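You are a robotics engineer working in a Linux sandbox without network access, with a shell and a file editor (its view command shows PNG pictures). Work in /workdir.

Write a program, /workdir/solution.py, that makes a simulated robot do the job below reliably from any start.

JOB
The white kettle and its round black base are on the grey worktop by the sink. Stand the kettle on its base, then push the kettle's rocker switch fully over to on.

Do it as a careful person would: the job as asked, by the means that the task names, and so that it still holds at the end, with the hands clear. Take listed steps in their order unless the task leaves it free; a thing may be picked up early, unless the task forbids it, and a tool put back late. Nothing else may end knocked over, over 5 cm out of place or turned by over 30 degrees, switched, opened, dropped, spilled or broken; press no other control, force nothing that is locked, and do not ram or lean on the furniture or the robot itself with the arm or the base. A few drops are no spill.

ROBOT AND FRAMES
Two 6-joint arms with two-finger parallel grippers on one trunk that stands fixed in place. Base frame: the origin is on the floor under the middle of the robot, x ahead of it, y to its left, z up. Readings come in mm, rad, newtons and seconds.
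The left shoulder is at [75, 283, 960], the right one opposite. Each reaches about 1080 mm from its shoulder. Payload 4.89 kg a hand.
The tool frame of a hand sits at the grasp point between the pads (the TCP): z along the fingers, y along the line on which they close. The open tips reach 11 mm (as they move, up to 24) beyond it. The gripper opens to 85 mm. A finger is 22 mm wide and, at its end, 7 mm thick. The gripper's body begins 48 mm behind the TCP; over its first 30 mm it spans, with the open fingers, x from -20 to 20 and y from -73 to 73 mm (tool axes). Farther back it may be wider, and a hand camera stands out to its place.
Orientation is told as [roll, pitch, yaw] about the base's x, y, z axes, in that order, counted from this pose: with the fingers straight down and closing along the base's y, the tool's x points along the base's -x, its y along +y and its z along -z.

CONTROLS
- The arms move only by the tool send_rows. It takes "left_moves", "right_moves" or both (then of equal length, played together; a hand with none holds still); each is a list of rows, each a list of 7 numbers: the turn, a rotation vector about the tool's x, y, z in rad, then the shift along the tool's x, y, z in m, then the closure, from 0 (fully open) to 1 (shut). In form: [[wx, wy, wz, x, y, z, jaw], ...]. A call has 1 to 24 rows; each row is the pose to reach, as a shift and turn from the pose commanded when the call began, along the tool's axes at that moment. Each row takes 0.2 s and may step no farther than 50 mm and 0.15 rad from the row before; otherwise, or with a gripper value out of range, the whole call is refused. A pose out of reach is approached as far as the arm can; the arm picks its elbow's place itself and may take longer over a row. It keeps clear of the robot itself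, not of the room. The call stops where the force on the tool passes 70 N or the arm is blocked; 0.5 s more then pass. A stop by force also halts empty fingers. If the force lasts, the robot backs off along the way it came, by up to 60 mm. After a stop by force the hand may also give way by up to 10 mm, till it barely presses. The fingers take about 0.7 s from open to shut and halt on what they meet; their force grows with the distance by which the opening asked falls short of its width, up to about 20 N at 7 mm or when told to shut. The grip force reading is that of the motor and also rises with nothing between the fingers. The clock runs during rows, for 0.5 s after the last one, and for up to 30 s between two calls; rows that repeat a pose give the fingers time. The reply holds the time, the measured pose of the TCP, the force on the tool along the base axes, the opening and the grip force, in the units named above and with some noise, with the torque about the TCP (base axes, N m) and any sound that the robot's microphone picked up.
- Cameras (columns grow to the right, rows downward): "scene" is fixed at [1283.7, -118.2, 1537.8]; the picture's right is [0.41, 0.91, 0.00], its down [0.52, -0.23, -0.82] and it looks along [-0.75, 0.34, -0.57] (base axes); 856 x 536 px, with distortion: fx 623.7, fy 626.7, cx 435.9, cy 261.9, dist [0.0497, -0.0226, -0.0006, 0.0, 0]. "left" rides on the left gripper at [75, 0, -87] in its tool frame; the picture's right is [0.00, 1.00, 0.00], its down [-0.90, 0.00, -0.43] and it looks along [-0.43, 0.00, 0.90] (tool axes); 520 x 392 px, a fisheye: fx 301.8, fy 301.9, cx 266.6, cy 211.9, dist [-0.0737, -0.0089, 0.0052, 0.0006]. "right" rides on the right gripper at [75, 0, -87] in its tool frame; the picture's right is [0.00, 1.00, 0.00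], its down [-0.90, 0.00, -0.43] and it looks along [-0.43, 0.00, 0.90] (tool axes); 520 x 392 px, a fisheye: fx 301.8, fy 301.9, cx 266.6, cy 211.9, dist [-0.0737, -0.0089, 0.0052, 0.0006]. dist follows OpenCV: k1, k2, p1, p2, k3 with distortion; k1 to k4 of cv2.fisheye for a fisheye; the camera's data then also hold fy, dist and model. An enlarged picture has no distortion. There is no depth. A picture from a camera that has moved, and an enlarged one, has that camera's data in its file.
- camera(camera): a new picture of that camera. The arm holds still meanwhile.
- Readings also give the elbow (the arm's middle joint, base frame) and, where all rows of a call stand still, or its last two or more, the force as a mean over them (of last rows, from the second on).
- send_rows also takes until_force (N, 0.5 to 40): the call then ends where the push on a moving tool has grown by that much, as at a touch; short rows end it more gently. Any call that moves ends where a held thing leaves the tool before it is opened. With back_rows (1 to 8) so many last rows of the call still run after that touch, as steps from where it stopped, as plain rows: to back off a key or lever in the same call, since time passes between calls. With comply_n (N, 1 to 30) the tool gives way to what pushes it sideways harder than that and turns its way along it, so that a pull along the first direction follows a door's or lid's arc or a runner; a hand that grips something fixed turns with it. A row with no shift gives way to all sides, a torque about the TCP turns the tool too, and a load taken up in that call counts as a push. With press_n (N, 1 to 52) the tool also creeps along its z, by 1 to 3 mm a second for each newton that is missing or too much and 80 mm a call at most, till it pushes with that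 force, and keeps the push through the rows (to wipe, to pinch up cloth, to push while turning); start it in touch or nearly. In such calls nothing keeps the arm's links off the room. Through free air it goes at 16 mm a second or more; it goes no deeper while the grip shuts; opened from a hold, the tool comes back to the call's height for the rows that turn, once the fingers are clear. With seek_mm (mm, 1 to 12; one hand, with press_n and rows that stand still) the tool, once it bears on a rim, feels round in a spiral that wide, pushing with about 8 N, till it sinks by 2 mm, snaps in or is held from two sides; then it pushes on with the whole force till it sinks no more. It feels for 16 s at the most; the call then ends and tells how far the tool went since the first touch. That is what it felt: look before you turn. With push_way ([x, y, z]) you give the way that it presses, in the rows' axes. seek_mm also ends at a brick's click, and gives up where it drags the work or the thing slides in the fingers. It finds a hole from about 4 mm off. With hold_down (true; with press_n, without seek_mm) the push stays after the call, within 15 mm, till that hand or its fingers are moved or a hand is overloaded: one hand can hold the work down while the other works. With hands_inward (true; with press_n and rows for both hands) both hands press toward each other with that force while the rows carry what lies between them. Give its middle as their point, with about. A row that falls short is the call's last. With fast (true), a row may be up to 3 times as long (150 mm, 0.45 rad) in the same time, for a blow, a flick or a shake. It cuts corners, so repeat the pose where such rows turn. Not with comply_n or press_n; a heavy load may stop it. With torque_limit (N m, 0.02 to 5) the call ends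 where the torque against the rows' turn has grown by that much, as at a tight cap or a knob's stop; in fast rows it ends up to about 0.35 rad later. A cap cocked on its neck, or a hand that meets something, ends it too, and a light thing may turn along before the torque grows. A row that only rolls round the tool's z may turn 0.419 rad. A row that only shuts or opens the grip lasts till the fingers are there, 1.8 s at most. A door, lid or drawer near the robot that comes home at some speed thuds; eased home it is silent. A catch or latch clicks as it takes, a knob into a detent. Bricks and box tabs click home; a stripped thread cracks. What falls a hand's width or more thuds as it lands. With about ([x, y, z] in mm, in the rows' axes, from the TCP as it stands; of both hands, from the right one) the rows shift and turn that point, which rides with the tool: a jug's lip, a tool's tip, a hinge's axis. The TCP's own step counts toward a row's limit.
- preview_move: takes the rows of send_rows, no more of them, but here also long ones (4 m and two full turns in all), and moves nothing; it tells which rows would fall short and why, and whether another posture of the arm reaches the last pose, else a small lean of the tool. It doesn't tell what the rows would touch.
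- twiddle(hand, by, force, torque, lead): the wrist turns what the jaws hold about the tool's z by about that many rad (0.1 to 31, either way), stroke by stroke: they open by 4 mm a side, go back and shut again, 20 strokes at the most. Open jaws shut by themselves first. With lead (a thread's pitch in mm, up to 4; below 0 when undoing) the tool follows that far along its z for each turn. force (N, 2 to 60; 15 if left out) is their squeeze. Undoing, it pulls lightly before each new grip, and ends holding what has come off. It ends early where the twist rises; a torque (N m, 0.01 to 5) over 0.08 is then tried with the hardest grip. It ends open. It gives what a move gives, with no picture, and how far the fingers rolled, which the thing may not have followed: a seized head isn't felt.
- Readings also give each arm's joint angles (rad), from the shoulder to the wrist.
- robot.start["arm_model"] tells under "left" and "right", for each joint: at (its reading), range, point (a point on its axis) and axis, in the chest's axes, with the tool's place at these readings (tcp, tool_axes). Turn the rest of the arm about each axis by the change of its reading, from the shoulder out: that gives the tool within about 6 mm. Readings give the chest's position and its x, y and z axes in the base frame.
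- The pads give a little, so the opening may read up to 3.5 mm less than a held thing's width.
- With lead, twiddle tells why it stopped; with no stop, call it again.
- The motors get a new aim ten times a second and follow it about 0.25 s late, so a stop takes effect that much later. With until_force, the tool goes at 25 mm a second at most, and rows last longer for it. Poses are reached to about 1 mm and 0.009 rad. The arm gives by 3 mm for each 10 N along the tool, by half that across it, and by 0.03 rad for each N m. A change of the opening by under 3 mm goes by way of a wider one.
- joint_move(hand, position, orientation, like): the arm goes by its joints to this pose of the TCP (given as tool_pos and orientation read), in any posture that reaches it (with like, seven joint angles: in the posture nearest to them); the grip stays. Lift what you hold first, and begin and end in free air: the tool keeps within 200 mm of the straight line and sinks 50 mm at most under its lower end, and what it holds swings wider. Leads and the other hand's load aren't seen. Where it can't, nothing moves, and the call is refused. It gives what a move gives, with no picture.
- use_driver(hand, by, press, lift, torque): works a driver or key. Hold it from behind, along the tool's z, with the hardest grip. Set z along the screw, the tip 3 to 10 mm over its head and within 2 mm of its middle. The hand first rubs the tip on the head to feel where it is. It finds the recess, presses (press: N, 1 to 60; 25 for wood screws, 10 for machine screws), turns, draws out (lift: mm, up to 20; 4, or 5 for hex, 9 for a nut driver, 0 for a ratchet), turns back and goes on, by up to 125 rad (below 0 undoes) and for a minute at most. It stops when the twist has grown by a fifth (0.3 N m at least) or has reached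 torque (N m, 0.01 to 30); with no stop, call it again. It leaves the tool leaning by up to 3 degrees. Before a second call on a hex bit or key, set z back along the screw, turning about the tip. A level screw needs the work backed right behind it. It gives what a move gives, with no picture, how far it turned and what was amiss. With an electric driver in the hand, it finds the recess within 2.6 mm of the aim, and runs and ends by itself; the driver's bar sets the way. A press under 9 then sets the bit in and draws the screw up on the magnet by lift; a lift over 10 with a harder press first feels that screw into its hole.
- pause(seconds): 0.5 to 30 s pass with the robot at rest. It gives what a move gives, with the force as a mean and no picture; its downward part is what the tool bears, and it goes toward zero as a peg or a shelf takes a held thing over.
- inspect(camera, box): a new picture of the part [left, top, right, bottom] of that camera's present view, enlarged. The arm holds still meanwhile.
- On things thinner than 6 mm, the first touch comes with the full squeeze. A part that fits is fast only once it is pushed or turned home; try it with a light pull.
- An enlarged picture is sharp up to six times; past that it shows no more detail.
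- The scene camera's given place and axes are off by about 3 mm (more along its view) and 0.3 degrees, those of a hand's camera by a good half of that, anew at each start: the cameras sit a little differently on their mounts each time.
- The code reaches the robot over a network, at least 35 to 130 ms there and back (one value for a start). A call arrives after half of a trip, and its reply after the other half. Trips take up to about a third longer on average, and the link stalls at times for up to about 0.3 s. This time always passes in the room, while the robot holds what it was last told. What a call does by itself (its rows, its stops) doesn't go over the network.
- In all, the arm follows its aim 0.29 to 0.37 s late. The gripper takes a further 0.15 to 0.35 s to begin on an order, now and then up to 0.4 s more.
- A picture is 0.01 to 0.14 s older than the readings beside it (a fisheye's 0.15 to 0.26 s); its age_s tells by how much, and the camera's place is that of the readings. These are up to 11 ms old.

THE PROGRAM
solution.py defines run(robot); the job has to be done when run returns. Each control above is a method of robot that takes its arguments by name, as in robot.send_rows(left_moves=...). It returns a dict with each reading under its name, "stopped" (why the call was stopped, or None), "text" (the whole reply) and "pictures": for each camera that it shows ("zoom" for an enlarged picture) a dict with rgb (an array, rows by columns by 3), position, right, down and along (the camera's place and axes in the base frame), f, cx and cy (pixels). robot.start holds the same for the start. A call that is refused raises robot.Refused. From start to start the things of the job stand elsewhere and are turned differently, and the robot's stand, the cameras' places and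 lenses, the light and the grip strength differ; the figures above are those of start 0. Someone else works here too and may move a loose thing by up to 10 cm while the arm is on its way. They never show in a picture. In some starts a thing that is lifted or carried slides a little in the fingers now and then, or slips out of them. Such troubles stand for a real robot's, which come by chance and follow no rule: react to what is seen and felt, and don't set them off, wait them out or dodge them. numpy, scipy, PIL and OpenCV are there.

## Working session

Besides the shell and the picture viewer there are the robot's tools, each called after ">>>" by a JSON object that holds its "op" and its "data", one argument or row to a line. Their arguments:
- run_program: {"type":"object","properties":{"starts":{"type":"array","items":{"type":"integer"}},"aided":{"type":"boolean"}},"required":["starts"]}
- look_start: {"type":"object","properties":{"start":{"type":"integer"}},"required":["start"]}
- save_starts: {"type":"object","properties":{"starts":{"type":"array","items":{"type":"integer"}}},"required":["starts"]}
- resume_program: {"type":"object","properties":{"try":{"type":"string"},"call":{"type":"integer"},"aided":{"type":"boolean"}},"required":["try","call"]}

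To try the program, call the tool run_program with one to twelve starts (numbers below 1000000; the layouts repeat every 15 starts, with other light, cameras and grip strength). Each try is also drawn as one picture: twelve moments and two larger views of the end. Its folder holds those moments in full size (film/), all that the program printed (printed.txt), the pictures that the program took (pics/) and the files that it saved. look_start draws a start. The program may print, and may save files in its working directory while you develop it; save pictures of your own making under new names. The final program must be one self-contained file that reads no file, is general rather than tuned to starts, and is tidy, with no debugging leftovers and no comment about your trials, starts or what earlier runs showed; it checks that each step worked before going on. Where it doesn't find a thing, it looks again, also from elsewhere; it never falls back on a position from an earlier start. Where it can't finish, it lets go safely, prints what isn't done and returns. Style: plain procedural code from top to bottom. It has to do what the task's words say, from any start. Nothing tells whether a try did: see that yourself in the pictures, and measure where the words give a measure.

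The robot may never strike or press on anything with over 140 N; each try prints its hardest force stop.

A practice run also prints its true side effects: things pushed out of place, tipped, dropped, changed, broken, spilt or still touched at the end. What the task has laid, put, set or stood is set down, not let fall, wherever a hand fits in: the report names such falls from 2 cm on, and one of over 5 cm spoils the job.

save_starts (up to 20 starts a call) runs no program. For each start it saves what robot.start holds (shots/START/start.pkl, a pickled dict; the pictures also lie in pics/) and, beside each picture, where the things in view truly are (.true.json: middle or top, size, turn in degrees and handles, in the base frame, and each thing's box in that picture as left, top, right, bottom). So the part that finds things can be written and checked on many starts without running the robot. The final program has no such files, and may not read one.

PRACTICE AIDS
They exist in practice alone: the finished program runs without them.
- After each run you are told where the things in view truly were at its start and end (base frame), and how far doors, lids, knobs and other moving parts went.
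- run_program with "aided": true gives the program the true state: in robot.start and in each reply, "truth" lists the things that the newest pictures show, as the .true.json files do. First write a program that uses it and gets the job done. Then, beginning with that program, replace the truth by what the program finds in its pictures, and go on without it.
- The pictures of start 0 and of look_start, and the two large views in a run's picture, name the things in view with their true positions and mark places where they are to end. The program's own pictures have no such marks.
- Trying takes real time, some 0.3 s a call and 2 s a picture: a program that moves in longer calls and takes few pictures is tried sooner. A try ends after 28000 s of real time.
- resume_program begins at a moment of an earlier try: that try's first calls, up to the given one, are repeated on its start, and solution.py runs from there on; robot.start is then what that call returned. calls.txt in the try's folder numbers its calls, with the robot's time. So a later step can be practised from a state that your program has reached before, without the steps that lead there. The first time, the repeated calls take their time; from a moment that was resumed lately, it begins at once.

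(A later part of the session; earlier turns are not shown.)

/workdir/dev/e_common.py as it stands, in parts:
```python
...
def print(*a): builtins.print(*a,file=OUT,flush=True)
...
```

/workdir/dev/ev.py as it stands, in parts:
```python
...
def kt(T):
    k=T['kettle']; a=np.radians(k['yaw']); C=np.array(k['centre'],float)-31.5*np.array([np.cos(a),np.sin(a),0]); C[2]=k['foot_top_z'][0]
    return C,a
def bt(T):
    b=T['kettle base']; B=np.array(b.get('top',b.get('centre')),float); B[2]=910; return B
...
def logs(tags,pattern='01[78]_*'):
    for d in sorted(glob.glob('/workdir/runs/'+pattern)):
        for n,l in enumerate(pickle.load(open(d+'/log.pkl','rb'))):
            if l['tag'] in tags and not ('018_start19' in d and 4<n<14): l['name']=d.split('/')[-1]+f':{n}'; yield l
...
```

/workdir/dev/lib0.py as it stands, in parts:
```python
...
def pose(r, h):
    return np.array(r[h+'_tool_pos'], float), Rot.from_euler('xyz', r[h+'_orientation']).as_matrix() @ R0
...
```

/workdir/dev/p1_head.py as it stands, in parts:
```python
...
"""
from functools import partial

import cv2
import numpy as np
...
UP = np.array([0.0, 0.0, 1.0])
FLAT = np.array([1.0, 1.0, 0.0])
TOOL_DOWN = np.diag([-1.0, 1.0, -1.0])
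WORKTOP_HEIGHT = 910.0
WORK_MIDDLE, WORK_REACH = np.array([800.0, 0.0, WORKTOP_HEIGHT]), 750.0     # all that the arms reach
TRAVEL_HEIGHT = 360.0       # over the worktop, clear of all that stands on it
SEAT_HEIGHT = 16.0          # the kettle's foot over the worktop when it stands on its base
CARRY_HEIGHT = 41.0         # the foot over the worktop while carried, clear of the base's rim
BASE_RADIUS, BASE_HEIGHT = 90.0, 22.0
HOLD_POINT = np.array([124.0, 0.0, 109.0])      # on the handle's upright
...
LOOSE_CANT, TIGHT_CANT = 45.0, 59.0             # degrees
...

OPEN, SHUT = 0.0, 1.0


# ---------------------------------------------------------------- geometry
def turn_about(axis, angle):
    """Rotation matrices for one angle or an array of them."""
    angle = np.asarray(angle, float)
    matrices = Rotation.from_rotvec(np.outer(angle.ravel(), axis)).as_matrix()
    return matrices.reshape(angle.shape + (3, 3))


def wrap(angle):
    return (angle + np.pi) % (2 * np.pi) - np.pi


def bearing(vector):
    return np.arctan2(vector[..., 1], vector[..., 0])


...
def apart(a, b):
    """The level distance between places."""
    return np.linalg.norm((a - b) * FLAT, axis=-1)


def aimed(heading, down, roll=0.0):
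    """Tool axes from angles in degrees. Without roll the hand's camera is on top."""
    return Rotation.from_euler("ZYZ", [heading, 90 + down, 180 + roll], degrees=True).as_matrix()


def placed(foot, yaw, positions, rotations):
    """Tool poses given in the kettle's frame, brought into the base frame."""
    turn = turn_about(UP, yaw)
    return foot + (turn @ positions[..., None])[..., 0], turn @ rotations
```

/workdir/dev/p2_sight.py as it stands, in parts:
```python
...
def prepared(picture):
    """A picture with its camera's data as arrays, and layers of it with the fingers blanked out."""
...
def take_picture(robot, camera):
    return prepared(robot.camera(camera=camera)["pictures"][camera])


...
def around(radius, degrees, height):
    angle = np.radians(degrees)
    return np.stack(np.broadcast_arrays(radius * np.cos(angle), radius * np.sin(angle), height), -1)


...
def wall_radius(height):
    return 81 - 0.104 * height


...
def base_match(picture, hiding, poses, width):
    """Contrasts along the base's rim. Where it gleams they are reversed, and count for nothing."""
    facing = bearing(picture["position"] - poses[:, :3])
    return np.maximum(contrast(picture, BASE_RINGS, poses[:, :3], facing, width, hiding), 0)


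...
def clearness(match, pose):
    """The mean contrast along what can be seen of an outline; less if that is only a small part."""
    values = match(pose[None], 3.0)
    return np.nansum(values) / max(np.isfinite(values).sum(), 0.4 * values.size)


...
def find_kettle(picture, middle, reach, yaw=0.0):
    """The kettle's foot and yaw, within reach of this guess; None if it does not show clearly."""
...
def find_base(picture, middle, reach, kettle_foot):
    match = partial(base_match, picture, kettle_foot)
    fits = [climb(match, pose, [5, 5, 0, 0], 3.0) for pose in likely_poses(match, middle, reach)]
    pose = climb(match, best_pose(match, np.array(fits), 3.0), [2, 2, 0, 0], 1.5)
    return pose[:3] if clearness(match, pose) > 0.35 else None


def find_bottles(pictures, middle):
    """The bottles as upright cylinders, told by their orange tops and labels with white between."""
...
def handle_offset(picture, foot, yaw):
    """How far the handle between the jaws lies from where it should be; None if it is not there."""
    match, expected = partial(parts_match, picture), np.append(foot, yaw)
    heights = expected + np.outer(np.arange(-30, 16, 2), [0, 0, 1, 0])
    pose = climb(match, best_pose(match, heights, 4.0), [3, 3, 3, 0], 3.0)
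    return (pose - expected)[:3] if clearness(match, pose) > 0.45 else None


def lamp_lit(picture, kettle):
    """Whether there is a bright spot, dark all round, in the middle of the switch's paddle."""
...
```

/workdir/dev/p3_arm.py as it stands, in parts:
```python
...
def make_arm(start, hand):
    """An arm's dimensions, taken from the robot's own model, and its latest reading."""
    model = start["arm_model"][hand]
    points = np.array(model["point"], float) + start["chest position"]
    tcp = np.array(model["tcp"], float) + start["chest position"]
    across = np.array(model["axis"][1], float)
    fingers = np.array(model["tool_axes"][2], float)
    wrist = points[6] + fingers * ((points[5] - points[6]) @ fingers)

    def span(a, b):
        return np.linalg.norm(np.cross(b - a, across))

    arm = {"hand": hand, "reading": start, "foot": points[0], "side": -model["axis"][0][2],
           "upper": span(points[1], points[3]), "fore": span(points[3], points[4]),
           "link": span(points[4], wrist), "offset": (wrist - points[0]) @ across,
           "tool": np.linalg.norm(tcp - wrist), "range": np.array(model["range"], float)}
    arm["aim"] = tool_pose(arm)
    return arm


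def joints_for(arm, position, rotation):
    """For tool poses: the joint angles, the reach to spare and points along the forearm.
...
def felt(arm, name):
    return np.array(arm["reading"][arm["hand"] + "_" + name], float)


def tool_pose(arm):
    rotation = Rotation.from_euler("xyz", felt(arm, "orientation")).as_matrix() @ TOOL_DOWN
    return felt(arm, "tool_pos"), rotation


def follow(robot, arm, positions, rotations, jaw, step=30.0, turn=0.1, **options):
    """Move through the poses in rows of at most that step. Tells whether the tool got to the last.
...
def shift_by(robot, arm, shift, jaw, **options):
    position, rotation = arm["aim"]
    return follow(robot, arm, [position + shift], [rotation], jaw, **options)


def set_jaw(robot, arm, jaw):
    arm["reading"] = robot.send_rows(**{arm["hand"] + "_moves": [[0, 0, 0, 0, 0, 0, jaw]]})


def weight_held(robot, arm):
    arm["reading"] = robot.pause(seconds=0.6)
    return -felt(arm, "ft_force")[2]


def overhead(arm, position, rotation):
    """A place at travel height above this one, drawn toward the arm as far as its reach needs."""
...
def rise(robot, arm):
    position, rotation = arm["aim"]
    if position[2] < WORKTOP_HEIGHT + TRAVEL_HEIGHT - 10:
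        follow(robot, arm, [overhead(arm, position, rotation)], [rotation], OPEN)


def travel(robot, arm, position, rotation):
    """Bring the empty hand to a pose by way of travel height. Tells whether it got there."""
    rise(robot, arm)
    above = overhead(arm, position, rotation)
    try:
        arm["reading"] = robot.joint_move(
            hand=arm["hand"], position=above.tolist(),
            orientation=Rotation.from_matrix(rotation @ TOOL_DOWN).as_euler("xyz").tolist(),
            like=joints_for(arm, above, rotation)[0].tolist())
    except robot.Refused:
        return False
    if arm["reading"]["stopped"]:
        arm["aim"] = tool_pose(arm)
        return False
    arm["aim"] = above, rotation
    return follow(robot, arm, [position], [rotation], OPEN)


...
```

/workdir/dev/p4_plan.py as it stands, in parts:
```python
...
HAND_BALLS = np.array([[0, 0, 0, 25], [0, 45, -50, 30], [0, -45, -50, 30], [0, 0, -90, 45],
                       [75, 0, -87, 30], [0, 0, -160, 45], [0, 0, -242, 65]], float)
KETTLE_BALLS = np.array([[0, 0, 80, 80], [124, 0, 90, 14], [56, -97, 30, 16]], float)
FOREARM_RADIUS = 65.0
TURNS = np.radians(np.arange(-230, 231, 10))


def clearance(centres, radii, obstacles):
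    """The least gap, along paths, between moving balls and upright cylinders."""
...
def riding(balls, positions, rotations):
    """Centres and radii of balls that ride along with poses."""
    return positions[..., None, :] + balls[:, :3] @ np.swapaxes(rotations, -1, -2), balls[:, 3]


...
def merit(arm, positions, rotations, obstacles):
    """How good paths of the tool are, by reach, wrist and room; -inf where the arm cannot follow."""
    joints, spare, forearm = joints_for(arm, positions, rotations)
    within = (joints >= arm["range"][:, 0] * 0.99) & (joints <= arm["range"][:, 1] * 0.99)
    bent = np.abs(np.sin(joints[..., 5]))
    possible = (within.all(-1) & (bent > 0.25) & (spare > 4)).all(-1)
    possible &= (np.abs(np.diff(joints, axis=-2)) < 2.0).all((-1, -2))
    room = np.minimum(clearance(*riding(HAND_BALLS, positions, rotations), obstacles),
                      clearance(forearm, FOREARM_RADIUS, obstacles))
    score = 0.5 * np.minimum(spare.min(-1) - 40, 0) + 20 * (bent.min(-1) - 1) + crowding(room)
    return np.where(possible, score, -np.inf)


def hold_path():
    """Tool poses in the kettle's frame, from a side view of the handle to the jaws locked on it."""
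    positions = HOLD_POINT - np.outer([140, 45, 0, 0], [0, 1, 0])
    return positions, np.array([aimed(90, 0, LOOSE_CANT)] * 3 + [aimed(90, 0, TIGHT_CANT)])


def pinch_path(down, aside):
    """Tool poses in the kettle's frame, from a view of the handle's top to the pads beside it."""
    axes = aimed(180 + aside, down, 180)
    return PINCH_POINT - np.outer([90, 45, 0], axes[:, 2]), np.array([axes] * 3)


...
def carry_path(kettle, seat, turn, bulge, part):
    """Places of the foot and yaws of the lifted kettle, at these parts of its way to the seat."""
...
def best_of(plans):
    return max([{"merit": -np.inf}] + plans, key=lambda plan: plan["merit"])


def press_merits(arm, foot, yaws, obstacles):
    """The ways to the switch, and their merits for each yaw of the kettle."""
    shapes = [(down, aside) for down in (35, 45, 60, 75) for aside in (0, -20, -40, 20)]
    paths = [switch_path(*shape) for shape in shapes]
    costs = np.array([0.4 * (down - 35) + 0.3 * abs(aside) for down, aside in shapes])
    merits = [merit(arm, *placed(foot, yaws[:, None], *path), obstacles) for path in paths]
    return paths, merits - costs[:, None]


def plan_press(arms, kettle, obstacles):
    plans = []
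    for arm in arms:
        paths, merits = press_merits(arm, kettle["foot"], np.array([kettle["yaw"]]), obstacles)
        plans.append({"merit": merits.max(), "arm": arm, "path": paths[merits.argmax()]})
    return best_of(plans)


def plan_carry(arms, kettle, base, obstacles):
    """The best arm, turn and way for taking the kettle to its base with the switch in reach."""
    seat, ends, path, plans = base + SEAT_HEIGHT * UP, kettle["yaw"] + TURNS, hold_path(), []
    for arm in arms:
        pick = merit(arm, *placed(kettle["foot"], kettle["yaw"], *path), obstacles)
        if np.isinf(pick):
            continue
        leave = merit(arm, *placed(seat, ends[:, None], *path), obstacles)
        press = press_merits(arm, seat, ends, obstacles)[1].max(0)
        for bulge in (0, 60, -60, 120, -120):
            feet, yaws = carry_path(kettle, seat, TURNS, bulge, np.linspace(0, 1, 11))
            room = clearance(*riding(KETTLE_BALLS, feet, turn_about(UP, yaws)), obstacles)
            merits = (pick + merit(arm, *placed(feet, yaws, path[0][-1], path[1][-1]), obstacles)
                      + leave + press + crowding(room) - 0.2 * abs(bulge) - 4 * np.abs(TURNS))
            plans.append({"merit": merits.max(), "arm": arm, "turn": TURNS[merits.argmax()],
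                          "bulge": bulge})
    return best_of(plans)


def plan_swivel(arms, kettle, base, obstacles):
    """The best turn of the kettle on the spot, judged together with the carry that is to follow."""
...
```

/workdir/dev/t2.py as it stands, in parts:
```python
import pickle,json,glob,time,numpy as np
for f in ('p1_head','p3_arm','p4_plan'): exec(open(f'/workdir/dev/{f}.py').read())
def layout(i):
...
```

```bash
cd /workdir/dev; cat > t12.py <<'EOF'
exec(open('/workdir/dev/ev.py').read())
for s,lf,ov in zip(logs(['start']),logs(['liftedscene']),logs(['overscene'])):
    p=prepared(s['pic']); k=find_kettle(p,kt(s['truth'])[0],50); b=find_base(p,bt(s['truth']),50,k['foot']); out=[]; pose=np.append(b,0)
    before=base_match(p,k['foot'],pose[None],3.)
    for l in (lf,ov):
        q=prepared(l['pic'])
        def ratio(pose):
            now=base_match(q,kt(l['truth'])[0]+b-bt(s['truth']),pose[None],3.); return np.nansum(np.minimum(now,before))/np.nansum(before+0*now)
        nul=[ratio(pose+[r*np.cos(d),r*np.sin(d),0,0]) for r in (15,30,60,90) for d in np.arange(0,6.2,.5)]
        out+= [ratio(pose),np.nanmax(nul),np.nanpercentile(nul,90),np.nanmedian(nul)]
    print(s['name'],np.array(out))
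EOF
python3 t12.py 2>/dev/null
```

```text
017_start0:0 [0.96 0.5  0.41 0.18 0.78 0.66 0.47 0.19]
017_start6:0 [0.92 0.48 0.41 0.16 0.73 0.48 0.38 0.2 ]
017_start7:0 [0.99 0.35 0.31 0.1  0.61 0.53 0.39 0.19]
018_start16:0 [0.96 0.45 0.39 0.2  0.6  0.5  0.42 0.21]
018_start17:0 [0.98 0.43 0.36 0.12 0.86 0.67 0.42 0.19]
018_start18:0 [0.99 0.47 0.3  0.13 0.78 0.66 0.42 0.22]
018_start19:0 [0.17 0.44 0.23 0.12 0.3  0.67 0.36 0.22]
018_start20:0 [0.98 0.47 0.37 0.18 0.64 0.48 0.41 0.21]
018_start23:0 [0.97 0.45 0.37 0.17 0.83 0.54 0.33 0.18]
018_start24:0 [0.94 0.56 0.43 0.2  0.83 0.59 0.45 0.19]
018_start25:0 [0.98 0.33 0.26 0.1  0.67 0.5  0.36 0.17]
018_start26:0 [0.95 0.43 0.33 0.14 0.68 0.49 0.42 0.23]
018_start27:0 [0.94 0.47 0.38 0.18 0.73 0.47 0.37 0.16]
018_start28:0 [0.99 0.37 0.32 0.13 0.76 0.64 0.4  0.2 ]
018_start29:0 [0.98 0.45 0.37 0.15 0.9  0.52 0.35 0.18]
```

```bash
cd /workdir; cut -c1-150 runs/018_start19/notes.txt | head -40; head -c 1500 runs/018_start19/calls.txt
```

```text
  start: kettle [746. 234. 910.] -62.0 tilt 0 base [940. 330.] seen True
  far: kettle [746. 234. 910.] -62.0 tilt 0 base [940. 330.] seen True
  near: kettle [746. 234. 910.] -62.0 tilt 0 base [940. 330.] seen True
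plans -24.486029101916454 -34.51242761017068 -40.0
travel failed
  look: kettle [746. 234. 910.] -62.0 tilt 0 base [940. 330.] seen True
  close: kettle [748. 234. 910.] -63.0 tilt 0 base [940. 330.] seen True
insert stopped
canted [ 788.3  159.3 1092.3] F [1.3 0.3 0.1] T [ 0.03 -0.01  0.09] gap 85.3 0.1 stopped in row 10 (left hand): the force on the tool passed its limit
lifted [ 806.8  129.6 1058.1] F [-3.9 -1.3  3.6] T [ 0.01  0.07 -0.02] gap 85.9 0.0 None
  lifted: kettle [755. 225. 910.] -50.0 tilt 0 base [940. 330.] seen True
  liftedscene: kettle [755. 225. 910.] -50.0 tilt 0 base [940. 330.] seen True
carried [ 822.6  138.1 1060.4] F [-0.4  0.5 -1. ] T [0.05 0.   0.02] gap 85.3 0.0 stopped in row 8 (left hand): the force on the tool changed by as mu
   W -0.3500000000000001 lever 10.647942749998995
   axis by torque [ 767.5  249.  1058.9] -63.4
  over: kettle [766. 222. 910.] -39.0 tilt 0 base [940. 330.] seen True
  overscene: kettle [766. 222. 910.] -39.0 tilt 0 base [940. 330.] seen True
set [ 916.   186.6 1067.9] F [ 0.7 -0.2  0. ] T [0.   0.03 0.05] gap 85.3 0.0 stopped in row 10 (left hand): the force on the tool changed by as much 
   height -24.399999999999864
  set: kettle [822. 267. 910.] -18.0 tilt 0 base [965. 355.] seen True
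loose [ 916.6  187.4 1067.5] F [ 0.6  0.1 -0.3] T [0.02 0.01 0.04] gap 85.3 0.1 None
out [ 789.8  132.3 1049. ] F [ 0.4 -0.3  0. ] T [ 0.02 -0.02  0.  ] gap 85.3 0.1 None
  after: kettle [820. 269. 910.] -20.0 tilt 0 base [965. 355.] seen True
  afterscene: kettle [820. 269. 910.] -20.0 tilt 0 base [965. 355.] seen True
  near: kettle [820. 269. 910.] -20.0 tilt 0 base [965. 355.] seen True
plans -inf -45.37875911954641 -70.0
  toplook: kettle [820. 269. 910.] -20.0 tilt 0 base [965. 355.] seen True
pinch [ 919.2  233.5 1082.2] F [ 0.8 -1.7  0.6] T [ 0.08  0.01 -0.04] gap 23.5 26.3 None
swivelled [ 819.7  165.1 1081.9] F [-1.4  0.   1.5] T [0.21 0.18 0.2 ] gap 23.5 25.8 None
  topafter: kettle [817. 269. 910.] -89.0 tilt 0 base [965. 355.] seen True
  near: kettle [817. 269. 910.] -89.0 tilt 0 base [965. 355.] seen True
plans -4.725795246444787 -45.8402761115215 -20.0
  look: kettle [817. 269. 910.] -89.0 tilt 0 base [965. 355.] seen True
  close: kettle [817. 269. 910.] -89.0 tilt 0 base [965. 355.] seen True
canted [ 820.   145.1 1018.2] F [-0.9  0.6 -1.5] T [-0.81  0.    0.  ] gap 84.9 1.1 None
lifted [ 820.5  146.  1056.1] F [  0.8  -1.5 -13. ] T [-1.5  -0.02  0.  ] gap 85.7 1.1 None
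  lifted: kettle [818. 269. 944.] -89.0 tilt 1 base [965. 355.] seen True
  liftedscene: kettle [818. 269. 944.] -89.0 tilt 1 base [965. 355.] seen True
carried [ 945.8  232.7 1057.5] F [  0.5  -1.  -14.1] T [-1.49  0.26  0.  ] gap 85.7 1.7 None
   W -13.716666666666667 lever 108.62724631028753
1 0.1 s camera
2 0.2 s inspect
3 0.2 s inspect
4 1.5 s send_rows
5 3.5 s joint_move
6 4.3 s send_rows
7 5.8 s send_rows
8 9.7 s joint_move
9 10.6 s send_rows
10 10.6 s camera
11 12.4 s joint_move
12 13.2 s send_rows
13 13.3 s camera
14 13.9 s camera
15 17.1 s send_rows
16 18.1 s pause
17 19.2 s pause
18 19.2 s camera
19 20.7 s send_rows
20 23.2 s send_rows
21 26.5 s send_rows
22 27.6 s pause
23 28.6 s pause
24 29.7 s pause
25 30.8 s pause
26 30.8 s camera
27 30.9 s camera
28 33.2 s send_rows
29 34.3 s pause
30 35.3 s pause
31 36.4 s pause
32 37.5 s pause
33 38.5 s pause
34 39.6 s pause
35 39.6 s camera
36 39.7 s camera
37 39.8 s inspect
38 45.3 s send_rows
39 50.7 s send_rows
40 56.2 s send_rows
41 58.9 s send_rows
42 58.9 s camera
43 61.4 s send_rows
44 64.1 s send_rows
45 64.2 s camera
46 64.2 s camera
47 64.3 s inspect
48 66.6 s send_rows
49 69.1 s joint_move
50 70.0 s send_rows
51 70.0 s camera
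52 74.6 s joint_move
53 76.2 s send_rows
54 76.3 s camera
55 80.6 s send_rows
56 82.3 s send_rows
57 87.7 s send_rows
58 89.8 s send_rows
59 91.3 s send_rows
60 91.3 s camera
61 93.0 s send_rows
62 96.8 s joint_move
63 97.6 s send_rows
64 97.7 s camera
65 100.3 s joint_move
66 102.8 s send_rows
67 102.8 s camera
68 104.3 s send_rows
69 105.4 s pause
70 106.4 s pause
71 106.5 s camera
72 109.0 s send_rows
73 111.0 s send_rows
74 113.9 s send_rows
75 115.0 s pause
76 116.0 s pause
77 117.1 s pause
78 118.1 s pause
79 118.2 s camera
80 118.3 s camera
81 126.2 s send_rows
82 127.2 s pa
```

```bash
cd /workdir/dev; python3 - <<'EOF'
s=open('p3_arm.py').read()
s=s.replace('''"range": np.array(model["range"], float)}''','''"range": np.array(model["range"], float),
           "refused": []}''')
a=s.index('def travel(')
s=s[:a]+'''def swing_over(robot, arm, position, rotation):
    """Bring the empty hand to travel height above a pose. Tells whether it got there."""
    rise(robot, arm)
    above = overhead(arm, position, rotation)
    try:
        arm["reading"] = robot.joint_move(
            hand=arm["hand"], position=above.tolist(),
            orientation=Rotation.from_matrix(rotation @ TOOL_DOWN).as_euler("xyz").tolist(),
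            like=joints_for(arm, above, rotation)[0].tolist())
    except robot.Refused:
        arm["refused"].append((position, rotation))
        return False
    arrived = not arm["reading"]["stopped"] and np.linalg.norm(felt(arm, "tool_pos") - above) < 12
    arm["aim"] = (above, rotation) if arrived else tool_pose(arm)
    return arrived


def park(robot, arm):
    """Draw a hand back in front of its own shoulder, out of the way and out of the pictures."""
    place = np.array([arm["foot"][0] + 260, arm["foot"][1], WORKTOP_HEIGHT + TRAVEL_HEIGHT + 40])
    if np.linalg.norm(felt(arm, "tool_pos") - place) > 20:
        swing_over(robot, arm, place, TOOL_DOWN)


'''
open('p3_arm.py','w').write(s)

s=open('p4_plan.py').read()
s=s.replace('''FOREARM_RADIUS = 65.0
''','''FOREARM_RADIUS = 65.0
JOINT_MARGINS = np.array([0.1, 0.1, 0.0, 0.1, 0.1, 0.6, 0.1])
''')
s=s.replace('''    within = (joints >= arm["range"][:, 0] * 0.99) & (joints <= arm["range"][:, 1] * 0.99)
''','''    within = (joints >= arm["range"][:, 0] + JOINT_MARGINS) & (joints <= arm["range"][:, 1] - JOINT_MARGINS)
''').replace("(bent > 0.25)","(bent > 0.4)")
s=s.replace('''    room = np.minimum(clearance(*riding(HAND_BALLS, positions''','''    for position, rotation in arm["refused"]:
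        possible &= ((np.linalg.norm(positions[..., 0, :] - position, axis=-1) > 40)
                     | (np.linalg.norm(rotations[..., 0, :, :] - rotation, axis=(-1, -2)) > 0.3))
    room = np.minimum(clearance(*riding(HAND_BALLS, positions''')
s=s.replace('''def press_merits(''','''def plan_view(arms, target, back, side):
    """The best pose at travel height for seeing a place from that far back and degrees to the side."""
    plans = []
    for arm, nearer, aside, down in product(arms, (0, 60, 120), (0, 15, -15), (40, 30, 20)):
        heading = np.degrees(bearing(target - arm["foot"])) + side + aside
        position = around(nearer - back, heading, WORKTOP_HEIGHT + TRAVEL_HEIGHT) + target * FLAT
        path = position[None], aimed(heading, down)[None]
        cost = 0.3 * nearer + 0.6 * abs(aside) + 0.5 * (40 - down) + 0.2 * apart(arm["foot"], target)
        plans.append({"merit": merit(arm, *path, []) - cost, "arm": arm, "path": path})
    return best_of(plans)


def press_merits(''')
s=s.replace("[(down, aside) for down in (35, 45, 60, 75) for aside in (0, -20, -40, 20)]","list(product((35, 45, 25), (0, -20, -40, 20)))").replace("0.4 * (down - 35)","0.4 * abs(down - 35)")
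s=s.replace('''"turn": TURNS[merits.argmax()],
                          "bulge": bulge})''','''"turn": TURNS[merits.argmax()],
                          "bulge": bulge, "path": path})''')
a=s.index('''    for arm in arms:
        for down in (80''')
s=s[:a]+'''    for arm, down, aside in product(arms, (80, 65, 95, 110), (0, 12, -12)):
        path = pinch_path(down, aside)
        merits = np.minimum(merit(arm, *placed(foot, yaws, path[0][-1], path[1][-1]), obstacles),
                            merit(arm, *placed(foot, ends[:, None], *path), obstacles))
        merits = np.minimum(merits, merit(arm, *placed(foot, kettle["yaw"], *path), obstacles))
        merits += after - 0.3 * abs(down - 80) - abs(aside) - 20
        plans.append({"merit": merits.max(), "arm": arm, "turn": TURNS[merits.argmax()], "path": path})
    return best_of(plans)


'''
open('p4_plan.py','w').write(s)
s=open('p1_head.py').read()
s=s.replace("from functools import partial\n","from functools import partial\nfrom itertools import product\n")
s=s.replace("OPEN, SHUT = 0.0, 1.0\n","OPEN, SHUT = 0.0, 1.0\nATTEMPTS = 6\n")
open('p1_head.py','w').write(s)
EOF
cat > p5_job.py <<'EOF'
# ---------------------------------------------------------------- looking

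def look_from(robot, arms, plan, foot=0.0, yaw=0.0):
    """Take a hand to the first pose of a plan, set on a kettle if one is given. Its picture, or None."""
    if np.isinf(plan["merit"]):
        return None
    arm, (positions, rotations) = plan["arm"], placed(foot, yaw, *plan["path"])
    for other in arms:
        if other is not arm:
            park(robot, other)
    if not swing_over(robot, arm, positions[0], rotations[0]):
        return None
    if not follow(robot, arm, positions[:1], rotations[:1], OPEN, until_force=8):
        return None
    return take_picture(robot, arm["hand"])


def confirm_kettle(picture, expected):
    """The kettle as a close picture shows it; None unless it is about where it is expected."""
    kettle = picture and find_kettle(picture, expected["foot"], 110, expected["yaw"])
    if kettle and apart(kettle["foot"], expected["foot"]) < 25 and abs(wrap(kettle["yaw"] - expected["yaw"])) < 0.2:
        return kettle
    return None


def search_worktop(robot, arms, scene, attempt):
    """Rough places of the kettle and the base, from the scene camera or else from the hands."""
    kettle = None
    for sideways in np.roll([np.nan, 0, 350, -350], -(attempt // 2)):
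        picture = scene
        if not np.isnan(sideways):
            picture = look_from(robot, arms, plan_view(arms, WORK_MIDDLE + [0, sideways, 0], 350, 0))
        if picture is None:
            continue
        kettle = find_kettle(picture, WORK_MIDDLE, WORK_REACH) or kettle
        base = kettle and find_base(picture, WORK_MIDDLE, WORK_REACH, kettle["foot"])
        if base is not None:
            return kettle, base
    return None, None


def survey(robot, arms, attempt):
    """Find the kettle, the base and the bottles, each attempt from another side. None if that fails."""
    for arm in arms:
        park(robot, arm)
    pictures = [take_picture(robot, "scene")]
    rough, rough_base = search_worktop(robot, arms, pictures[0], attempt)
    if rough is None:
        return None
    if apart(rough["foot"], rough_base) < BASE_RADIUS + wall_radius(0) - 20:
        rough["foot"] = rough["foot"] + SEAT_HEIGHT * UP
    kettle = base = None
    for side in np.roll([0, 30, -30], -attempt):
        if kettle is None:
            pictures.append(look_from(robot, arms, plan_view(arms, rough["foot"], 280, side)))
            kettle = pictures[-1] and find_kettle(pictures[-1], rough["foot"], 130, rough["yaw"])
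        if kettle and base is None:
            pictures.append(look_from(robot, arms, plan_view(arms, rough_base, 200, side)))
            base = pictures[-1] and find_base(pictures[-1], rough_base, 130, kettle["foot"])
    if base is None:
        return None
    seen = {"kettle": kettle, "base": base, "bottles": find_bottles(list(filter(None, pictures)), base)}
    base_in_scene = find_base(pictures[0], base, 24, rough["foot"])
    if base_in_scene is not None and attempt < 3:
        pose = np.append(base_in_scene, 0)[None]
        seen["rim"] = pose, base_match(pictures[0], rough["foot"], pose, 3.0)
    return seen


def base_unmoved(robot, seen, kettle_foot):
    """Whether the scene camera still shows the base's rim where it did, as far as it can be seen."""
    if "rim" not in seen:
        return True
    pose, before = seen["rim"]
    now = base_match(take_picture(robot, "scene"), kettle_foot, pose, 3.0)
    return np.nansum(np.minimum(now, before)) >= 0.45 * np.nansum(before[np.isfinite(now)])


def foot_in_hand(robot, arm, yaw):
    """The foot of the kettle whose handle is between the jaws; None if the handle is not there."""
    foot = felt(arm, "tool_pos") - turn_about(UP, yaw) @ HOLD_POINT
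    offset = handle_offset(take_picture(robot, arm["hand"]), foot, yaw)
    return None if offset is None or apart(offset, 0) > 18 else foot + offset


# ---------------------------------------------------------------- the job

def swivel_kettle(robot, arms, seen):
    """If that makes the carry better, pinch the handle and drag it round. Tells whether all is well."""
    things = seen["kettle"], seen["base"], seen["bottles"]
    plan = plan_swivel(arms, *things)
    if seen["kettle"]["foot"][2] > WORKTOP_HEIGHT + 5 or plan["merit"] <= plan_carry(arms, *things)["merit"]:
        return True
    kettle = confirm_kettle(look_from(robot, arms, plan, **seen["kettle"]), seen["kettle"])
    if kettle is None:
        return False
    arm, (positions, rotations) = plan["arm"], plan["path"]
    yaws = np.linspace(0, plan["turn"], 24) + kettle["yaw"]
    turned = follow(robot, arm, *placed(kettle["foot"], yaws[0], positions, rotations), OPEN,
                    step=10, until_force=6)
    if turned:
        set_jaw(robot, arm, SHUT)
        turned = 17 < felt(arm, "finger_gap") < 30 and follow(
            robot, arm, *placed(kettle["foot"], yaws, positions[-1], rotations[-1]), SHUT, step=12, turn=0.09)
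        set_jaw(robot, arm, OPEN)
    shift_by(robot, arm, -90 * arm["aim"][1][:, 2], OPEN)
    expected = {"foot": kettle["foot"], "yaw": wrap(yaws[-1])}
    seen["kettle"] = confirm_kettle(take_picture(robot, arm["hand"]), expected)
    return turned and seen["kettle"] is not None


def take_hold(robot, arm, kettle):
    """Put the open jaws round the handle and cant them tight. Backs out if that does not work."""
    positions, rotations = placed(kettle["foot"], kettle["yaw"], *hold_path())
    if (follow(robot, arm, positions[1:3], rotations[1:3], OPEN, step=8, until_force=6)
            and foot_in_hand(robot, arm, kettle["yaw"]) is not None
            and follow(robot, arm, positions[3:], rotations[3:], OPEN, turn=0.04)):
        return True
    follow(robot, arm, [arm["aim"][0], positions[0]], rotations[:2], OPEN, step=15, turn=0.04)
    return False


def set_down(robot, arm):
    """Lower the kettle until its weight is borne, loosen the jaws and draw them off the handle."""
    for depth in (CARRY_HEIGHT - SEAT_HEIGHT + 8, 8, 8, 8, 8):
        if weight_held(robot, arm) < 3:
            break
        shift_by(robot, arm, -depth * UP, OPEN, step=1.2, until_force=10)
    position, rotation = arm["aim"]
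    loose = rotation @ turn_about(UP, np.radians(LOOSE_CANT - TIGHT_CANT))
    follow(robot, arm, [position - 2 * UP], [loose], OPEN, turn=0.03)
    shift_by(robot, arm, -140 * loose[:, 2] * FLAT, OPEN, step=15)


def hanging_yaw(robot, arm):
    """The yaw of the kettle in the hand, from the way in which its weight twists the wrist."""
    torque = np.zeros(3)
    for _ in range(6):
        arm["reading"] = robot.pause(seconds=0.5)
        torque += felt(arm, "wrist_torque")
    return bearing(np.cross(UP, torque))


def carry_over(robot, arm, seen, feet, yaws):
    """Lift the kettle and carry it along, checking hold and base on the way; if need be, back again."""
    positions, rotations = placed(feet, yaws, HOLD_POINT, hold_path()[1][-1])
    follow(robot, arm, positions[:1], rotations[:1], OPEN, step=4)
    for first in range(0, len(feet), 8):
        if weight_held(robot, arm) < 5:
            return False
        foot, leg = foot_in_hand(robot, arm, yaws[first]), slice(first, first + 9)
        if foot is not None and foot[2] < WORKTOP_HEIGHT + BASE_HEIGHT + 6:
            positions[:, 2] += WORKTOP_HEIGHT + BASE_HEIGHT + 12 - foot[2]
        if not (foot is not None and base_unmoved(robot, seen, feet[first])
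                and follow(robot, arm, positions[leg], rotations[leg], OPEN, turn=0.05, until_force=8)):
            if weight_held(robot, arm) >= 5:
                follow(robot, arm, positions[first::-1], rotations[first::-1], OPEN, turn=0.05, until_force=8)
            return False
    return True


def stand_kettle(robot, arms, seen):
    """Take the kettle by its handle and set it on the base. Tells whether it was seen to get there."""
    plan = plan_carry(arms, seen["kettle"], seen["base"], seen["bottles"])
    kettle = confirm_kettle(look_from(robot, arms, plan, **seen["kettle"]), seen["kettle"])
    if kettle is None or not take_hold(robot, plan["arm"], kettle):
        return False
    arm, seat = plan["arm"], seen["base"] + SEAT_HEIGHT * UP
    feet, yaws = carry_path(kettle, seat, plan["turn"], plan["bulge"], np.linspace(0, 1, 25))
    if not carry_over(robot, arm, seen, feet, yaws):
        set_down(robot, arm)
        return False
    yaw = yaws[-1] + np.clip(wrap(hanging_yaw(robot, arm) - yaws[-1]), -0.15, 0.15)
    foot = felt(arm, "tool_pos") - turn_about(UP, yaw) @ HOLD_POINT
    shift_by(robot, arm, (seat - foot) * FLAT, OPEN, step=1.5)
    set_down(robot, arm)
    seen["kettle"] = confirm_kettle(take_picture(robot, arm["hand"]), {"foot": seat, "yaw": yaw})
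    return seen["kettle"] is not None


def check_seat(robot, arms, seen, plan):
    """From in front of the switch, see whether the kettle stands in the middle of its base."""
    picture = look_from(robot, arms, plan, **seen["kettle"])
    seen["kettle"] = kettle = confirm_kettle(picture, seen["kettle"])
    base = kettle and find_base(picture, seen["base"], 110, kettle["foot"])
    return base is not None and apart(base, kettle["foot"]) < 8


def press_switch(robot, plan, kettle):
    """Push the paddle down with the shut fingertips. Tells whether its lamp has stayed lit."""
    arm, (positions, rotations) = plan["arm"], placed(kettle["foot"], kettle["yaw"], *plan["path"])
    for force in (7, 10, 13):
        set_jaw(robot, arm, SHUT)
        if follow(robot, arm, positions[:2], rotations[:2], SHUT, until_force=6):
            shift_by(robot, arm, -32 * UP, SHUT, step=1.5, until_force=force)
            follow(robot, arm, positions[1:2], rotations[1:2], SHUT)
        follow(robot, arm, positions[:1], rotations[:1], SHUT)
        set_jaw(robot, arm, OPEN)
        if lamp_lit(take_picture(robot, arm["hand"]), kettle):
            return True
    return False


def run(robot):
    arms = [make_arm(robot.start, hand) for hand in ("left", "right")]
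    standing = switched_on = False
    for attempt in range(ATTEMPTS):
        seen = survey(robot, arms, attempt)
        if seen is None:
            continue
        standing = swivel_kettle(robot, arms, seen) and stand_kettle(robot, arms, seen)
        if standing:
            plan = plan_press(arms, seen["kettle"], seen["bottles"])
            standing = check_seat(robot, arms, seen, plan)
            switched_on = standing and press_switch(robot, plan, seen["kettle"])
        if switched_on:
            break
    for arm in arms:
        park(robot, arm)
    if switched_on:
        print("Done: the kettle stands on its base and is switched on.")
    elif standing:
        print("Not done: the kettle stands on its base, but its switch has not stayed on.")
    else:
        print("Not done: the kettle was not seen to stand on its base, and is not switched on.")
EOF
cat > trace.py <<'EOF'


# ==== development tracing (not part of the final program)
import builtins, pickle, time as _t
_OUT=open('notes.txt','w'); _LOG=[]
def _short(v):
    if isinstance(v,dict):
        if 'rgb' in v: return '<pic>'
        if 'reading' in v: return v['hand']
        return '{'+' '.join(f"{k}={_short(np.degrees(x) if k in('yaw','turn') else x)}" for k,x in v.items() if k not in('path','rim'))+'}'
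    if isinstance(v,(list,tuple)): return '['+' '.join(map(_short,v))+']'
    if isinstance(v,(np.ndarray,float,np.floating)): return np.array2string(np.round(v,1),suppress_small=True)
    return str(v)
def _wrap(name):
    f=globals()[name]
    def g(*a,**k):
        t=_t.process_time(); r=f(*a,**k); extra=''
        if name=='take_picture': _LOG.append(dict(tag=a[1],pic={k:v for k,v in r.items() if k not in('grey','light','orange')})); extra=f'#{len(_LOG)-1} {a[1]}'
        if name=='find_kettle' and r: extra=_short([10*clearness(partial(m,a[0]),np.append(r['foot'],r['yaw'])) for m in (kettle_match,round_match,parts_match)])
        if name=='find_base' and r is not None: extra=_short(10*clearness(partial(base_match,a[0],a[3]),np.append(r,0)))
        if name=='hanging_yaw': extra=_short(np.degrees(r))
        if name=='follow':
            if r: return r
            extra=f"{a[1]['reading']['stopped']} at {felt(a[1],'tool_pos')} F {felt(a[1],'ft_force')} for {np.round(a[2][-1])}"
        if name=='swing_over' and r: return r
        if name=='set_jaw': extra=str(felt(a[1],'finger_gap'))
        builtins.print(name,_short(r),extra,f'({_t.process_time()-t:.1f}s)' if _t.process_time()-t>3 else '',file=_OUT,flush=True); return r
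    globals()[name]=g
for _n in 'take_picture find_kettle find_base find_bottles handle_offset foot_in_hand lamp_lit follow swing_over set_jaw weight_held plan_press plan_swivel base_unmoved hanging_yaw swivel_kettle take_hold carry_over stand_kettle check_seat press_switch survey'.split(): _wrap(_n)
_run=run
def run(robot):
    try: _run(robot)
    finally: pickle.dump(_LOG,open('log.pkl','wb'))
EOF
cat > mk.sh <<'EOF'
cd /workdir/dev; cat p1_head.py p2_sight.py p3_arm.py p4_plan.py p5_job.py "$@" > ../solution.py; python3 -m py_compile ../solution.py; rm -rf ../__pycache__
EOF
tail -c 200 p1_head.py | cat -A | tail -4; sh mk.sh trace.py
cat >> t2.py <<'EOF'
    print('    views',[(p['arm']['hand'],round(p['merit']),np.degrees(np.arcsin(-p['path'][1][0][2,2])).round()) for p in (plan_view(arms,t,b,s) for t,b in((k['foot'],280),(B,200)) for s in (0,30,-30))])
EOF
sed -i "s/('p1_head','p3_arm'/('p1_head','p2_sight','p3_arm'/" t2.py; python3 t2.py | sed 's/np.float64//g'
```

```text
    turn = turn_about(UP, yaw)$
    return foot + (turn @ positions[..., None])[..., 0], turn @ rotations$
$
$
0 127 carry None swivel (-31, 'left', 120, None) 80.0 -> -113 (-3, 'left', 10, 0) end -103 0.4
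    views [('left', -155, (30.0)), ('left', -156, (40.0)), ('left', -163, (40.0)), ('left', -184, (30.0)), ('left', -193, (20.0)), ('left', -197, (30.0))]
1 153 carry None swivel (-38, 'left', 110, None) 80.0 -> -97 (-12, 'left', 0, 0) end -97 0.5
    views [('left', -137, (30.0)), ('left', -137, (30.0)), ('left', -129, (40.0)), ('left', -208, (20.0)), ('left', -217, (20.0)), ('left', -223, (20.0))]
2 119 carry None swivel (-30, 'left', 130, None) 80.0 -> -111 (-3, 'left', 10, 0) end -101 0.5
    views [('left', -151, (30.0)), ('left', -153, (40.0)), ('left', -159, (40.0)), ('left', -185, (30.0)), ('left', -193, (20.0)), ('left', -197, (30.0))]
3 136 carry None swivel (-32, 'left', 120, None) 80.0 -> -104 (-2, 'left', 0, 0) end -104 0.5
    views [('left', -135, (30.0)), ('left', -135, (30.0)), ('left', -128, (40.0)), ('left', -180, (30.0)), ('left', -188, (20.0)), ('left', -192, (30.0))]
4 -62 carry None swivel (-35, 'left', -40, None) 70.0 -> -102 (-2, 'left', 0, 0) end -102 0.4
    views [('left', -150, (30.0)), ('left', -151, (40.0)), ('left', -157, (30.0)), ('left', -183, (30.0)), ('left', -191, (20.0)), ('left', -195, (30.0))]
5 45 carry None swivel (-35, 'left', 210, None) 80.0 -> -105 (-3, 'left', 0, 0) end -105 0.4
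    views [('left', -139, (40.0)), ('left', -139, (40.0)), ('left', -137, (40.0)), ('left', -185, (30.0)), ('left', -193, (20.0)), ('left', -197, (30.0))]
6 45 carry None swivel (-38, 'left', 200, None) 85.0 -> -115 (-3, 'left', 10, 0) end -105 0.4
    views [('left', -146, (30.0)), ('left', -146, (40.0)), ('left', -144, (40.0)), ('left', -177, (30.0)), ('left', -179, (30.0)), ('left', -189, (30.0))]
7 -26 carry None swivel (-37, 'left', -80, None) 70.0 -> -106 (-2, 'left', 0, 0) end -106 0.2
    views [('left', -151, (30.0)), ('left', -153, (40.0)), ('left', -159, (40.0)), ('left', -193, (30.0)), ('left', -204, (30.0)), ('left', -211, (20.0))]
8 -134 carry None swivel (-37, 'left', 40, None) 85.0 -> -94 (-10, 'left', -20, 0) end -114 0.3
    views [('left', -155, (30.0)), ('left', -157, (40.0)), ('left', -163, (40.0)), ('left', -205, (20.0)), ('left', -213, (20.0)), ('left', -217, (20.0))]
9 -155 carry None swivel (-28, 'right', 60, None) 80.0 -> -95 (-5, 'right', -30, 0) end -125 0.2
    views [('right', -151, (30.0)), ('right', -159, (40.0)), ('right', -152, (40.0)), ('right', -149, (40.0)), ('right', -168, (30.0)), ('right', -157, (30.0))]
10 133 carry None swivel (-43, 'left', 130, None) 80.0 -> -97 (-3, 'left', 0, 0) end -97 0.4
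    views [('left', -143, (40.0)), ('left', -143, (40.0)), ('left', -141, (40.0)), ('left', -185, (30.0)), ('left', -193, (20.0)), ('left', -197, (30.0))]
11 145 carry None swivel (-29, 'left', 110, None) 80.0 -> -105 (-3, 'left', 0, 0) end -105 0.5
    views [('left', -137, (30.0)), ('left', -137, (30.0)), ('left', -129, (40.0)), ('left', -182, (30.0)), ('left', -191, (20.0)), ('left', -195, (30.0))]
12 -158 carry None swivel (-30, 'left', 60, None) 80.0 -> -98 (-7, 'left', 0, 0) end -98 0.3
    views [('left', -144, (40.0)), ('left', -144, (40.0)), ('left', -142, (40.0)), ('left', -193, (30.0)), ('left', -204, (30.0)), ('left', -211, (20.0))]
13 -50 carry None swivel (-36, 'left', -60, None) 70.0 -> -110 (-2, 'left', 0, 0) end -110 0.3
    views [('left', -152, (30.0)), ('left', -154, (40.0)), ('left', -160, (40.0)), ('left', -193, (30.0)), ('left', -204, (30.0)), ('left', -211, (20.0))]
14 -127 carry None swivel (-26, 'left', 40, None) 80.0 -> -87 (-3, 'left', -10, 0) end -97 0.2
    views [('left', -143, (40.0)), ('left', -143, (40.0)), ('left', -141, (40.0)), ('left', -183, (30.0)), ('left', -191, (20.0)), ('left', -195, (30.0))]
```

>>> {"op": "run_program", "data": {
  "starts": [105,109,114]
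}}

```text
start 105: the program ran to its end; ended at 153 s after 69 calls; force stops 0; side effects: none; picture: runs/022_start105/film.png
truly, at the start (base frame, mm): kettle middle [727.0, 178.0, 1008.0], turned 127.0 degrees; kettle base top [940.0, 259.0, 927.0], turned -135.0 degrees; kettle switch middle [789.0, 256.0, 932.0], turned to -0.0 degrees (shut 0.0, open 14.0); dish soap pump middle [655.0, 533.0, 1101.0], slid to -0.0 (shut 0.0, open 12.0); kettle lid middle [743.0, 156.0, 1109.0], turned to -0.0 degrees (shut 0.0, open 82.0); dish soap bottle middle [663.0, 536.0, 996.0], turned -20.0 degrees
truly, at the end (base frame, mm): kettle middle [934.0, 227.0, 1024.0], turned -103.0 degrees; kettle switch middle [835.0, 225.0, 938.0], turned to 14.0 degrees (shut 0.0, open 14.0); dish soap pump middle [655.0, 533.0, 1101.0], slid to -0.0 (shut 0.0, open 12.0)
truly, parts that move: kettle switch turns from 0 (shut) to 14 (open) degrees: -0 at the start, -0 to 14 on the way, 14 at the end; dish soap pump slides from 0 (shut) to 12 (open) mm: -0 at the start, -0 to -0 on the way, -0 at the end; kettle lid turns from 0 (shut) to 82 (open) degrees: -0 at the start, -0 to -0 on the way, -0 at the end; spray bottle trigger turns from 0 (shut) to 20 (open) degrees: -0 at the start, -0 to -0 on the way, -0 at the end
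Done: the kettle stands on its base and is switched on.

start 109: the program ran to its end; ended at 146 s after 70 calls; force stops 0; side effects: none; picture: runs/022_start109/film.png
truly, at the start (base frame, mm): kettle middle [761.0, 206.0, 1008.0], turned -62.0 degrees; kettle base top [940.0, 330.0, 927.0], turned -135.0 degrees; kettle switch middle [687.0, 139.0, 932.0], turned to -0.0 degrees (shut 0.0, open 14.0); dish soap pump middle [655.0, 604.0, 1101.0], slid to -0.0 (shut 0.0, open 12.0); kettle lid middle [748.0, 231.0, 1109.0], turned to -0.0 degrees (shut 0.0, open 82.0)
truly, at the end (base frame, mm): kettle middle [935.0, 303.0, 1024.0], turned -100.0 degrees; kettle switch middle [836.0, 296.0, 939.0], turned to 14.0 degrees (shut 0.0, open 14.0); dish soap pump middle [655.0, 604.0, 1101.0], slid to -0.0 (shut 0.0, open 12.0)
truly, parts that move: kettle switch turns from 0 (shut) to 14 (open) degrees: -0 at the start, -0 to 14 on the way, 14 at the end; dish soap pump slides from 0 (shut) to 12 (open) mm: -0 at the start, -0 to -0 on the way, -0 at the end; kettle lid turns from 0 (shut) to 82 (open) degrees: -0 at the start, -0 to -0 on the way, -0 at the end; spray bottle trigger turns from 0 (shut) to 20 (open) degrees: -0 at the start, -0 to -0 on the way, -0 at the end
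Done: the kettle stands on its base and is switched on.

start 114: the program ran to its end; ended at 149 s after 71 calls; force stops 0; side effects: none; picture: runs/022_start114/film.png
truly, at the start (base frame, mm): kettle middle [726.0, -258.0, 1008.0], turned -155.0 degrees; kettle base top [792.0, -545.0, 927.0], turned -125.0 degrees; kettle switch middle [663.0, -181.0, 932.0], turned to -0.0 degrees (shut 0.0, open 14.0); kettle lid middle [751.0, -247.0, 1109.0], turned to -0.0 degrees (shut 0.0, open 82.0)
truly, at the end (base frame, mm): kettle middle [773.0, -569.0, 1024.0], turned -125.0 degrees; kettle base top [792.0, -545.0, 927.0], turned -125.0 degrees; kettle switch middle [682.0, -534.0, 939.0], turned to 14.0 degrees (shut 0.0, open 14.0)
truly, parts that move: kettle switch turns from 0 (shut) to 14 (open) degrees: -0 at the start, -0 to 14 on the way, 14 at the end; kettle lid turns from 0 (shut) to 82 (open) degrees: -0 at the start, -0 to -0 on the way, -0 at the end; dish soap pump slides from 0 (shut) to 12 (open) mm: -0 at the start, -0 to -0 on the way, -0 at the end; spray bottle trigger turns from 0 (shut) to 20 (open) degrees: -0 at the start, -0 to -0 on the way, -0 at the end
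Done: the kettle stands on its base and is switched on.
```

```bash
cd /workdir; cat runs/022_start105/notes.txt; grep -h -v take_picture runs/022_start114/notes.txt | head -50
```

```text
take_picture <pic> #0 scene 
find_kettle {foot=[745.6 151.4 910. ] yaw=127.} [5.8 4.6 7.4] 
find_base [940.6 256.6 910. ] 5.2 
take_picture <pic> #1 left 
find_kettle {foot=[747.8 153.  910. ] yaw=128.} [5.5 5.8 4.9] 
take_picture <pic> #2 left 
find_base [941.2 257.9 910. ] 5.6 
find_bottles [[[663.2 532.9 910. ] 45. 205.] [[915.2 532.9 910. ] 70. 280.]]  
find_base [940.6 256.6 910. ] 5.2 
survey {kettle={foot=[747.8 153.  910. ] yaw=128.} base=[941.2 257.9 910. ] bottles=[[[663.2 532.9 910. ] 45. 205.] [[915.2 532.9 910. ] 70. 280.]]}  (4.8s)
plan_swivel {merit=-32.6 arm=left turn=110.}  
take_picture <pic> #3 left 
find_kettle {foot=[746.7 153.7 910. ] yaw=127.5} [6.4 5.8 7.3] 
set_jaw None 23.6 
set_jaw None 85.1 
take_picture <pic> #4 left 
find_kettle {foot=[745.3 152.7 910. ] yaw=-123.} [6.3 4.7 8.6] 
swivel_kettle True  
take_picture <pic> #5 left 
find_kettle {foot=[750.3 149.4 910. ] yaw=-122.6} [6.4 4.5 8.5] 
take_picture <pic> #6 left 
handle_offset [ 1.1 -1.3 -1.1]  
foot_in_hand [751.  147.7 908.7]  
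take_hold True  
weight_held 12.7  
take_picture <pic> #7 left 
handle_offset [ 0.7  0.2 -1.8]  
foot_in_hand [751.3 150.2 947.3]  
take_picture <pic> #8 scene 
base_unmoved True  
weight_held 14.1  
take_picture <pic> #9 left 
handle_offset [ 0.1  0.6 -1.7]  
foot_in_hand [814.5 186.2 946.6]  
take_picture <pic> #10 scene 
base_unmoved True  
weight_held 13.9  
take_picture <pic> #11 left 
handle_offset [-3.5 -0.2 -2.8]  
foot_in_hand [875.2 221.2 946. ]  
take_picture <pic> #12 scene 
base_unmoved True  
weight_held 13.7  
take_picture <pic> #13 left 
handle_offset [7.7 4.  2.9]  
foot_in_hand [949.2 262.  950.9]  
take_picture <pic> #14 scene 
base_unmoved True  
carry_over True  
hanging_yaw -1.7 -100.2 
weight_held 13.9  
weight_held -0.6  
take_picture <pic> #15 left 
find_kettle {foot=[943.8 255.9 926. ] yaw=-101.9} [5.4 3.8 7.3] 
stand_kettle True  
plan_press {merit=-2.3 arm=left}  
take_picture <pic> #16 left 
find_kettle {foot=[942.8 256.7 926. ] yaw=-102.3} [6.8 4.9 8.4] 
find_base [942.1 257.9 910. ] 5.6 
check_seat True  
set_jaw None 0.1 
follow False stopped in row 19 (left hand): the force on the tool changed by as much as was asked; the commanded pose now lies on the row's line, as far along as the tool got at [825.9 219.3 964.8] F [-0.1  0.5  1.1] for [824. 219. 954.] 
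set_jaw None 84.7 
take_picture <pic> #17 left 
lamp_lit True  
press_switch True  
find_kettle {foot=[ 761.3 -249.2  910. ] yaw=-154.8} [7. 6.2 8.] 
find_base [ 801.2 -550.4  910. ] 7.5 
find_kettle {foot=[ 754.3 -242.3  910. ] yaw=-154.2} [4.1 3.5 5.] 
find_base [ 792.  -542.6  910. ] 6.3 
find_bottles [[[850.  -85.6 910. ] 45. 205.] [[1018.  -267.6  910. ] 70. 280.]]  
find_base [ 801.2 -550.4  910. ] 7.5 
survey {kettle={foot=[ 754.3 -242.3  910. ] yaw=-154.2} base=[ 792.  -542.6  910. ] bottles=[[[850.  -85.6 910. ] 45. 205.] [[1018.  -267.6  910. ] 70. 280.]]}  (4.6s)
plan_swivel {merit=-34.6 arm=right turn=50.}  
find_kettle {foot=[ 755.8 -248.2  910. ] yaw=-155.1} [4.9 3.5 6.9] 
set_jaw None 23.7 
set_jaw None 85.2 
find_kettle {foot=[ 760.  -251.4  910. ] yaw=-105.7} [5.3 3.7 7.7] 
swivel_kettle True  
find_kettle {foot=[ 759.  -247.9  910. ] yaw=-103.} [6.1 3.9 8.7] 
handle_offset [1.5 2.3 0.9]  
foot_in_hand [ 759.7 -245.4  909.7]  
take_hold True  
weight_held 13.8  
handle_offset [-2.6  5.2 -1.9]  
foot_in_hand [ 757.5 -243.5  945.9]  
base_unmoved True  
weight_held 13.3  
handle_offset [-2.   4.9 -1.4]  
foot_in_hand [ 768.7 -340.7  947. ]  
base_unmoved True  
weight_held 13.5  
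handle_offset [-0.5  3.3 -1.2]  
foot_in_hand [ 780.3 -440.3  946.8]  
base_unmoved True  
weight_held 13.6  
handle_offset [-0.7  3.6 -1.7]  
foot_in_hand [ 793.  -540.1  946.8]  
base_unmoved True  
carry_over True  
hanging_yaw -2.1 -120.5 
weight_held 13.8  
weight_held 1.  
find_kettle {foot=[ 795.1 -541.5  926. ] yaw=-122.3} [5.4 3.6 7.5] 
stand_kettle True  
plan_press {merit=-2.6 arm=right}  
find_kettle {foot=[ 790.1 -540.6  926. ] yaw=-124.1} [6.8 5.2 8.1] 
find_base [ 792.6 -542.8  910. ] 6.7 
check_seat True  
set_jaw None 0.1 
follow False stopped in row 19 (right hand): the force on the tool changed by as much as was asked; the commanded pose now lies on the row's line, as far along as the tool got at [ 665.4 -531.3  963.3] F [-0.7 -0.8  1.3] for [ 666. -532.  954.] 
set_jaw None 85.3 
lamp_lit True  
press_switch True  
```

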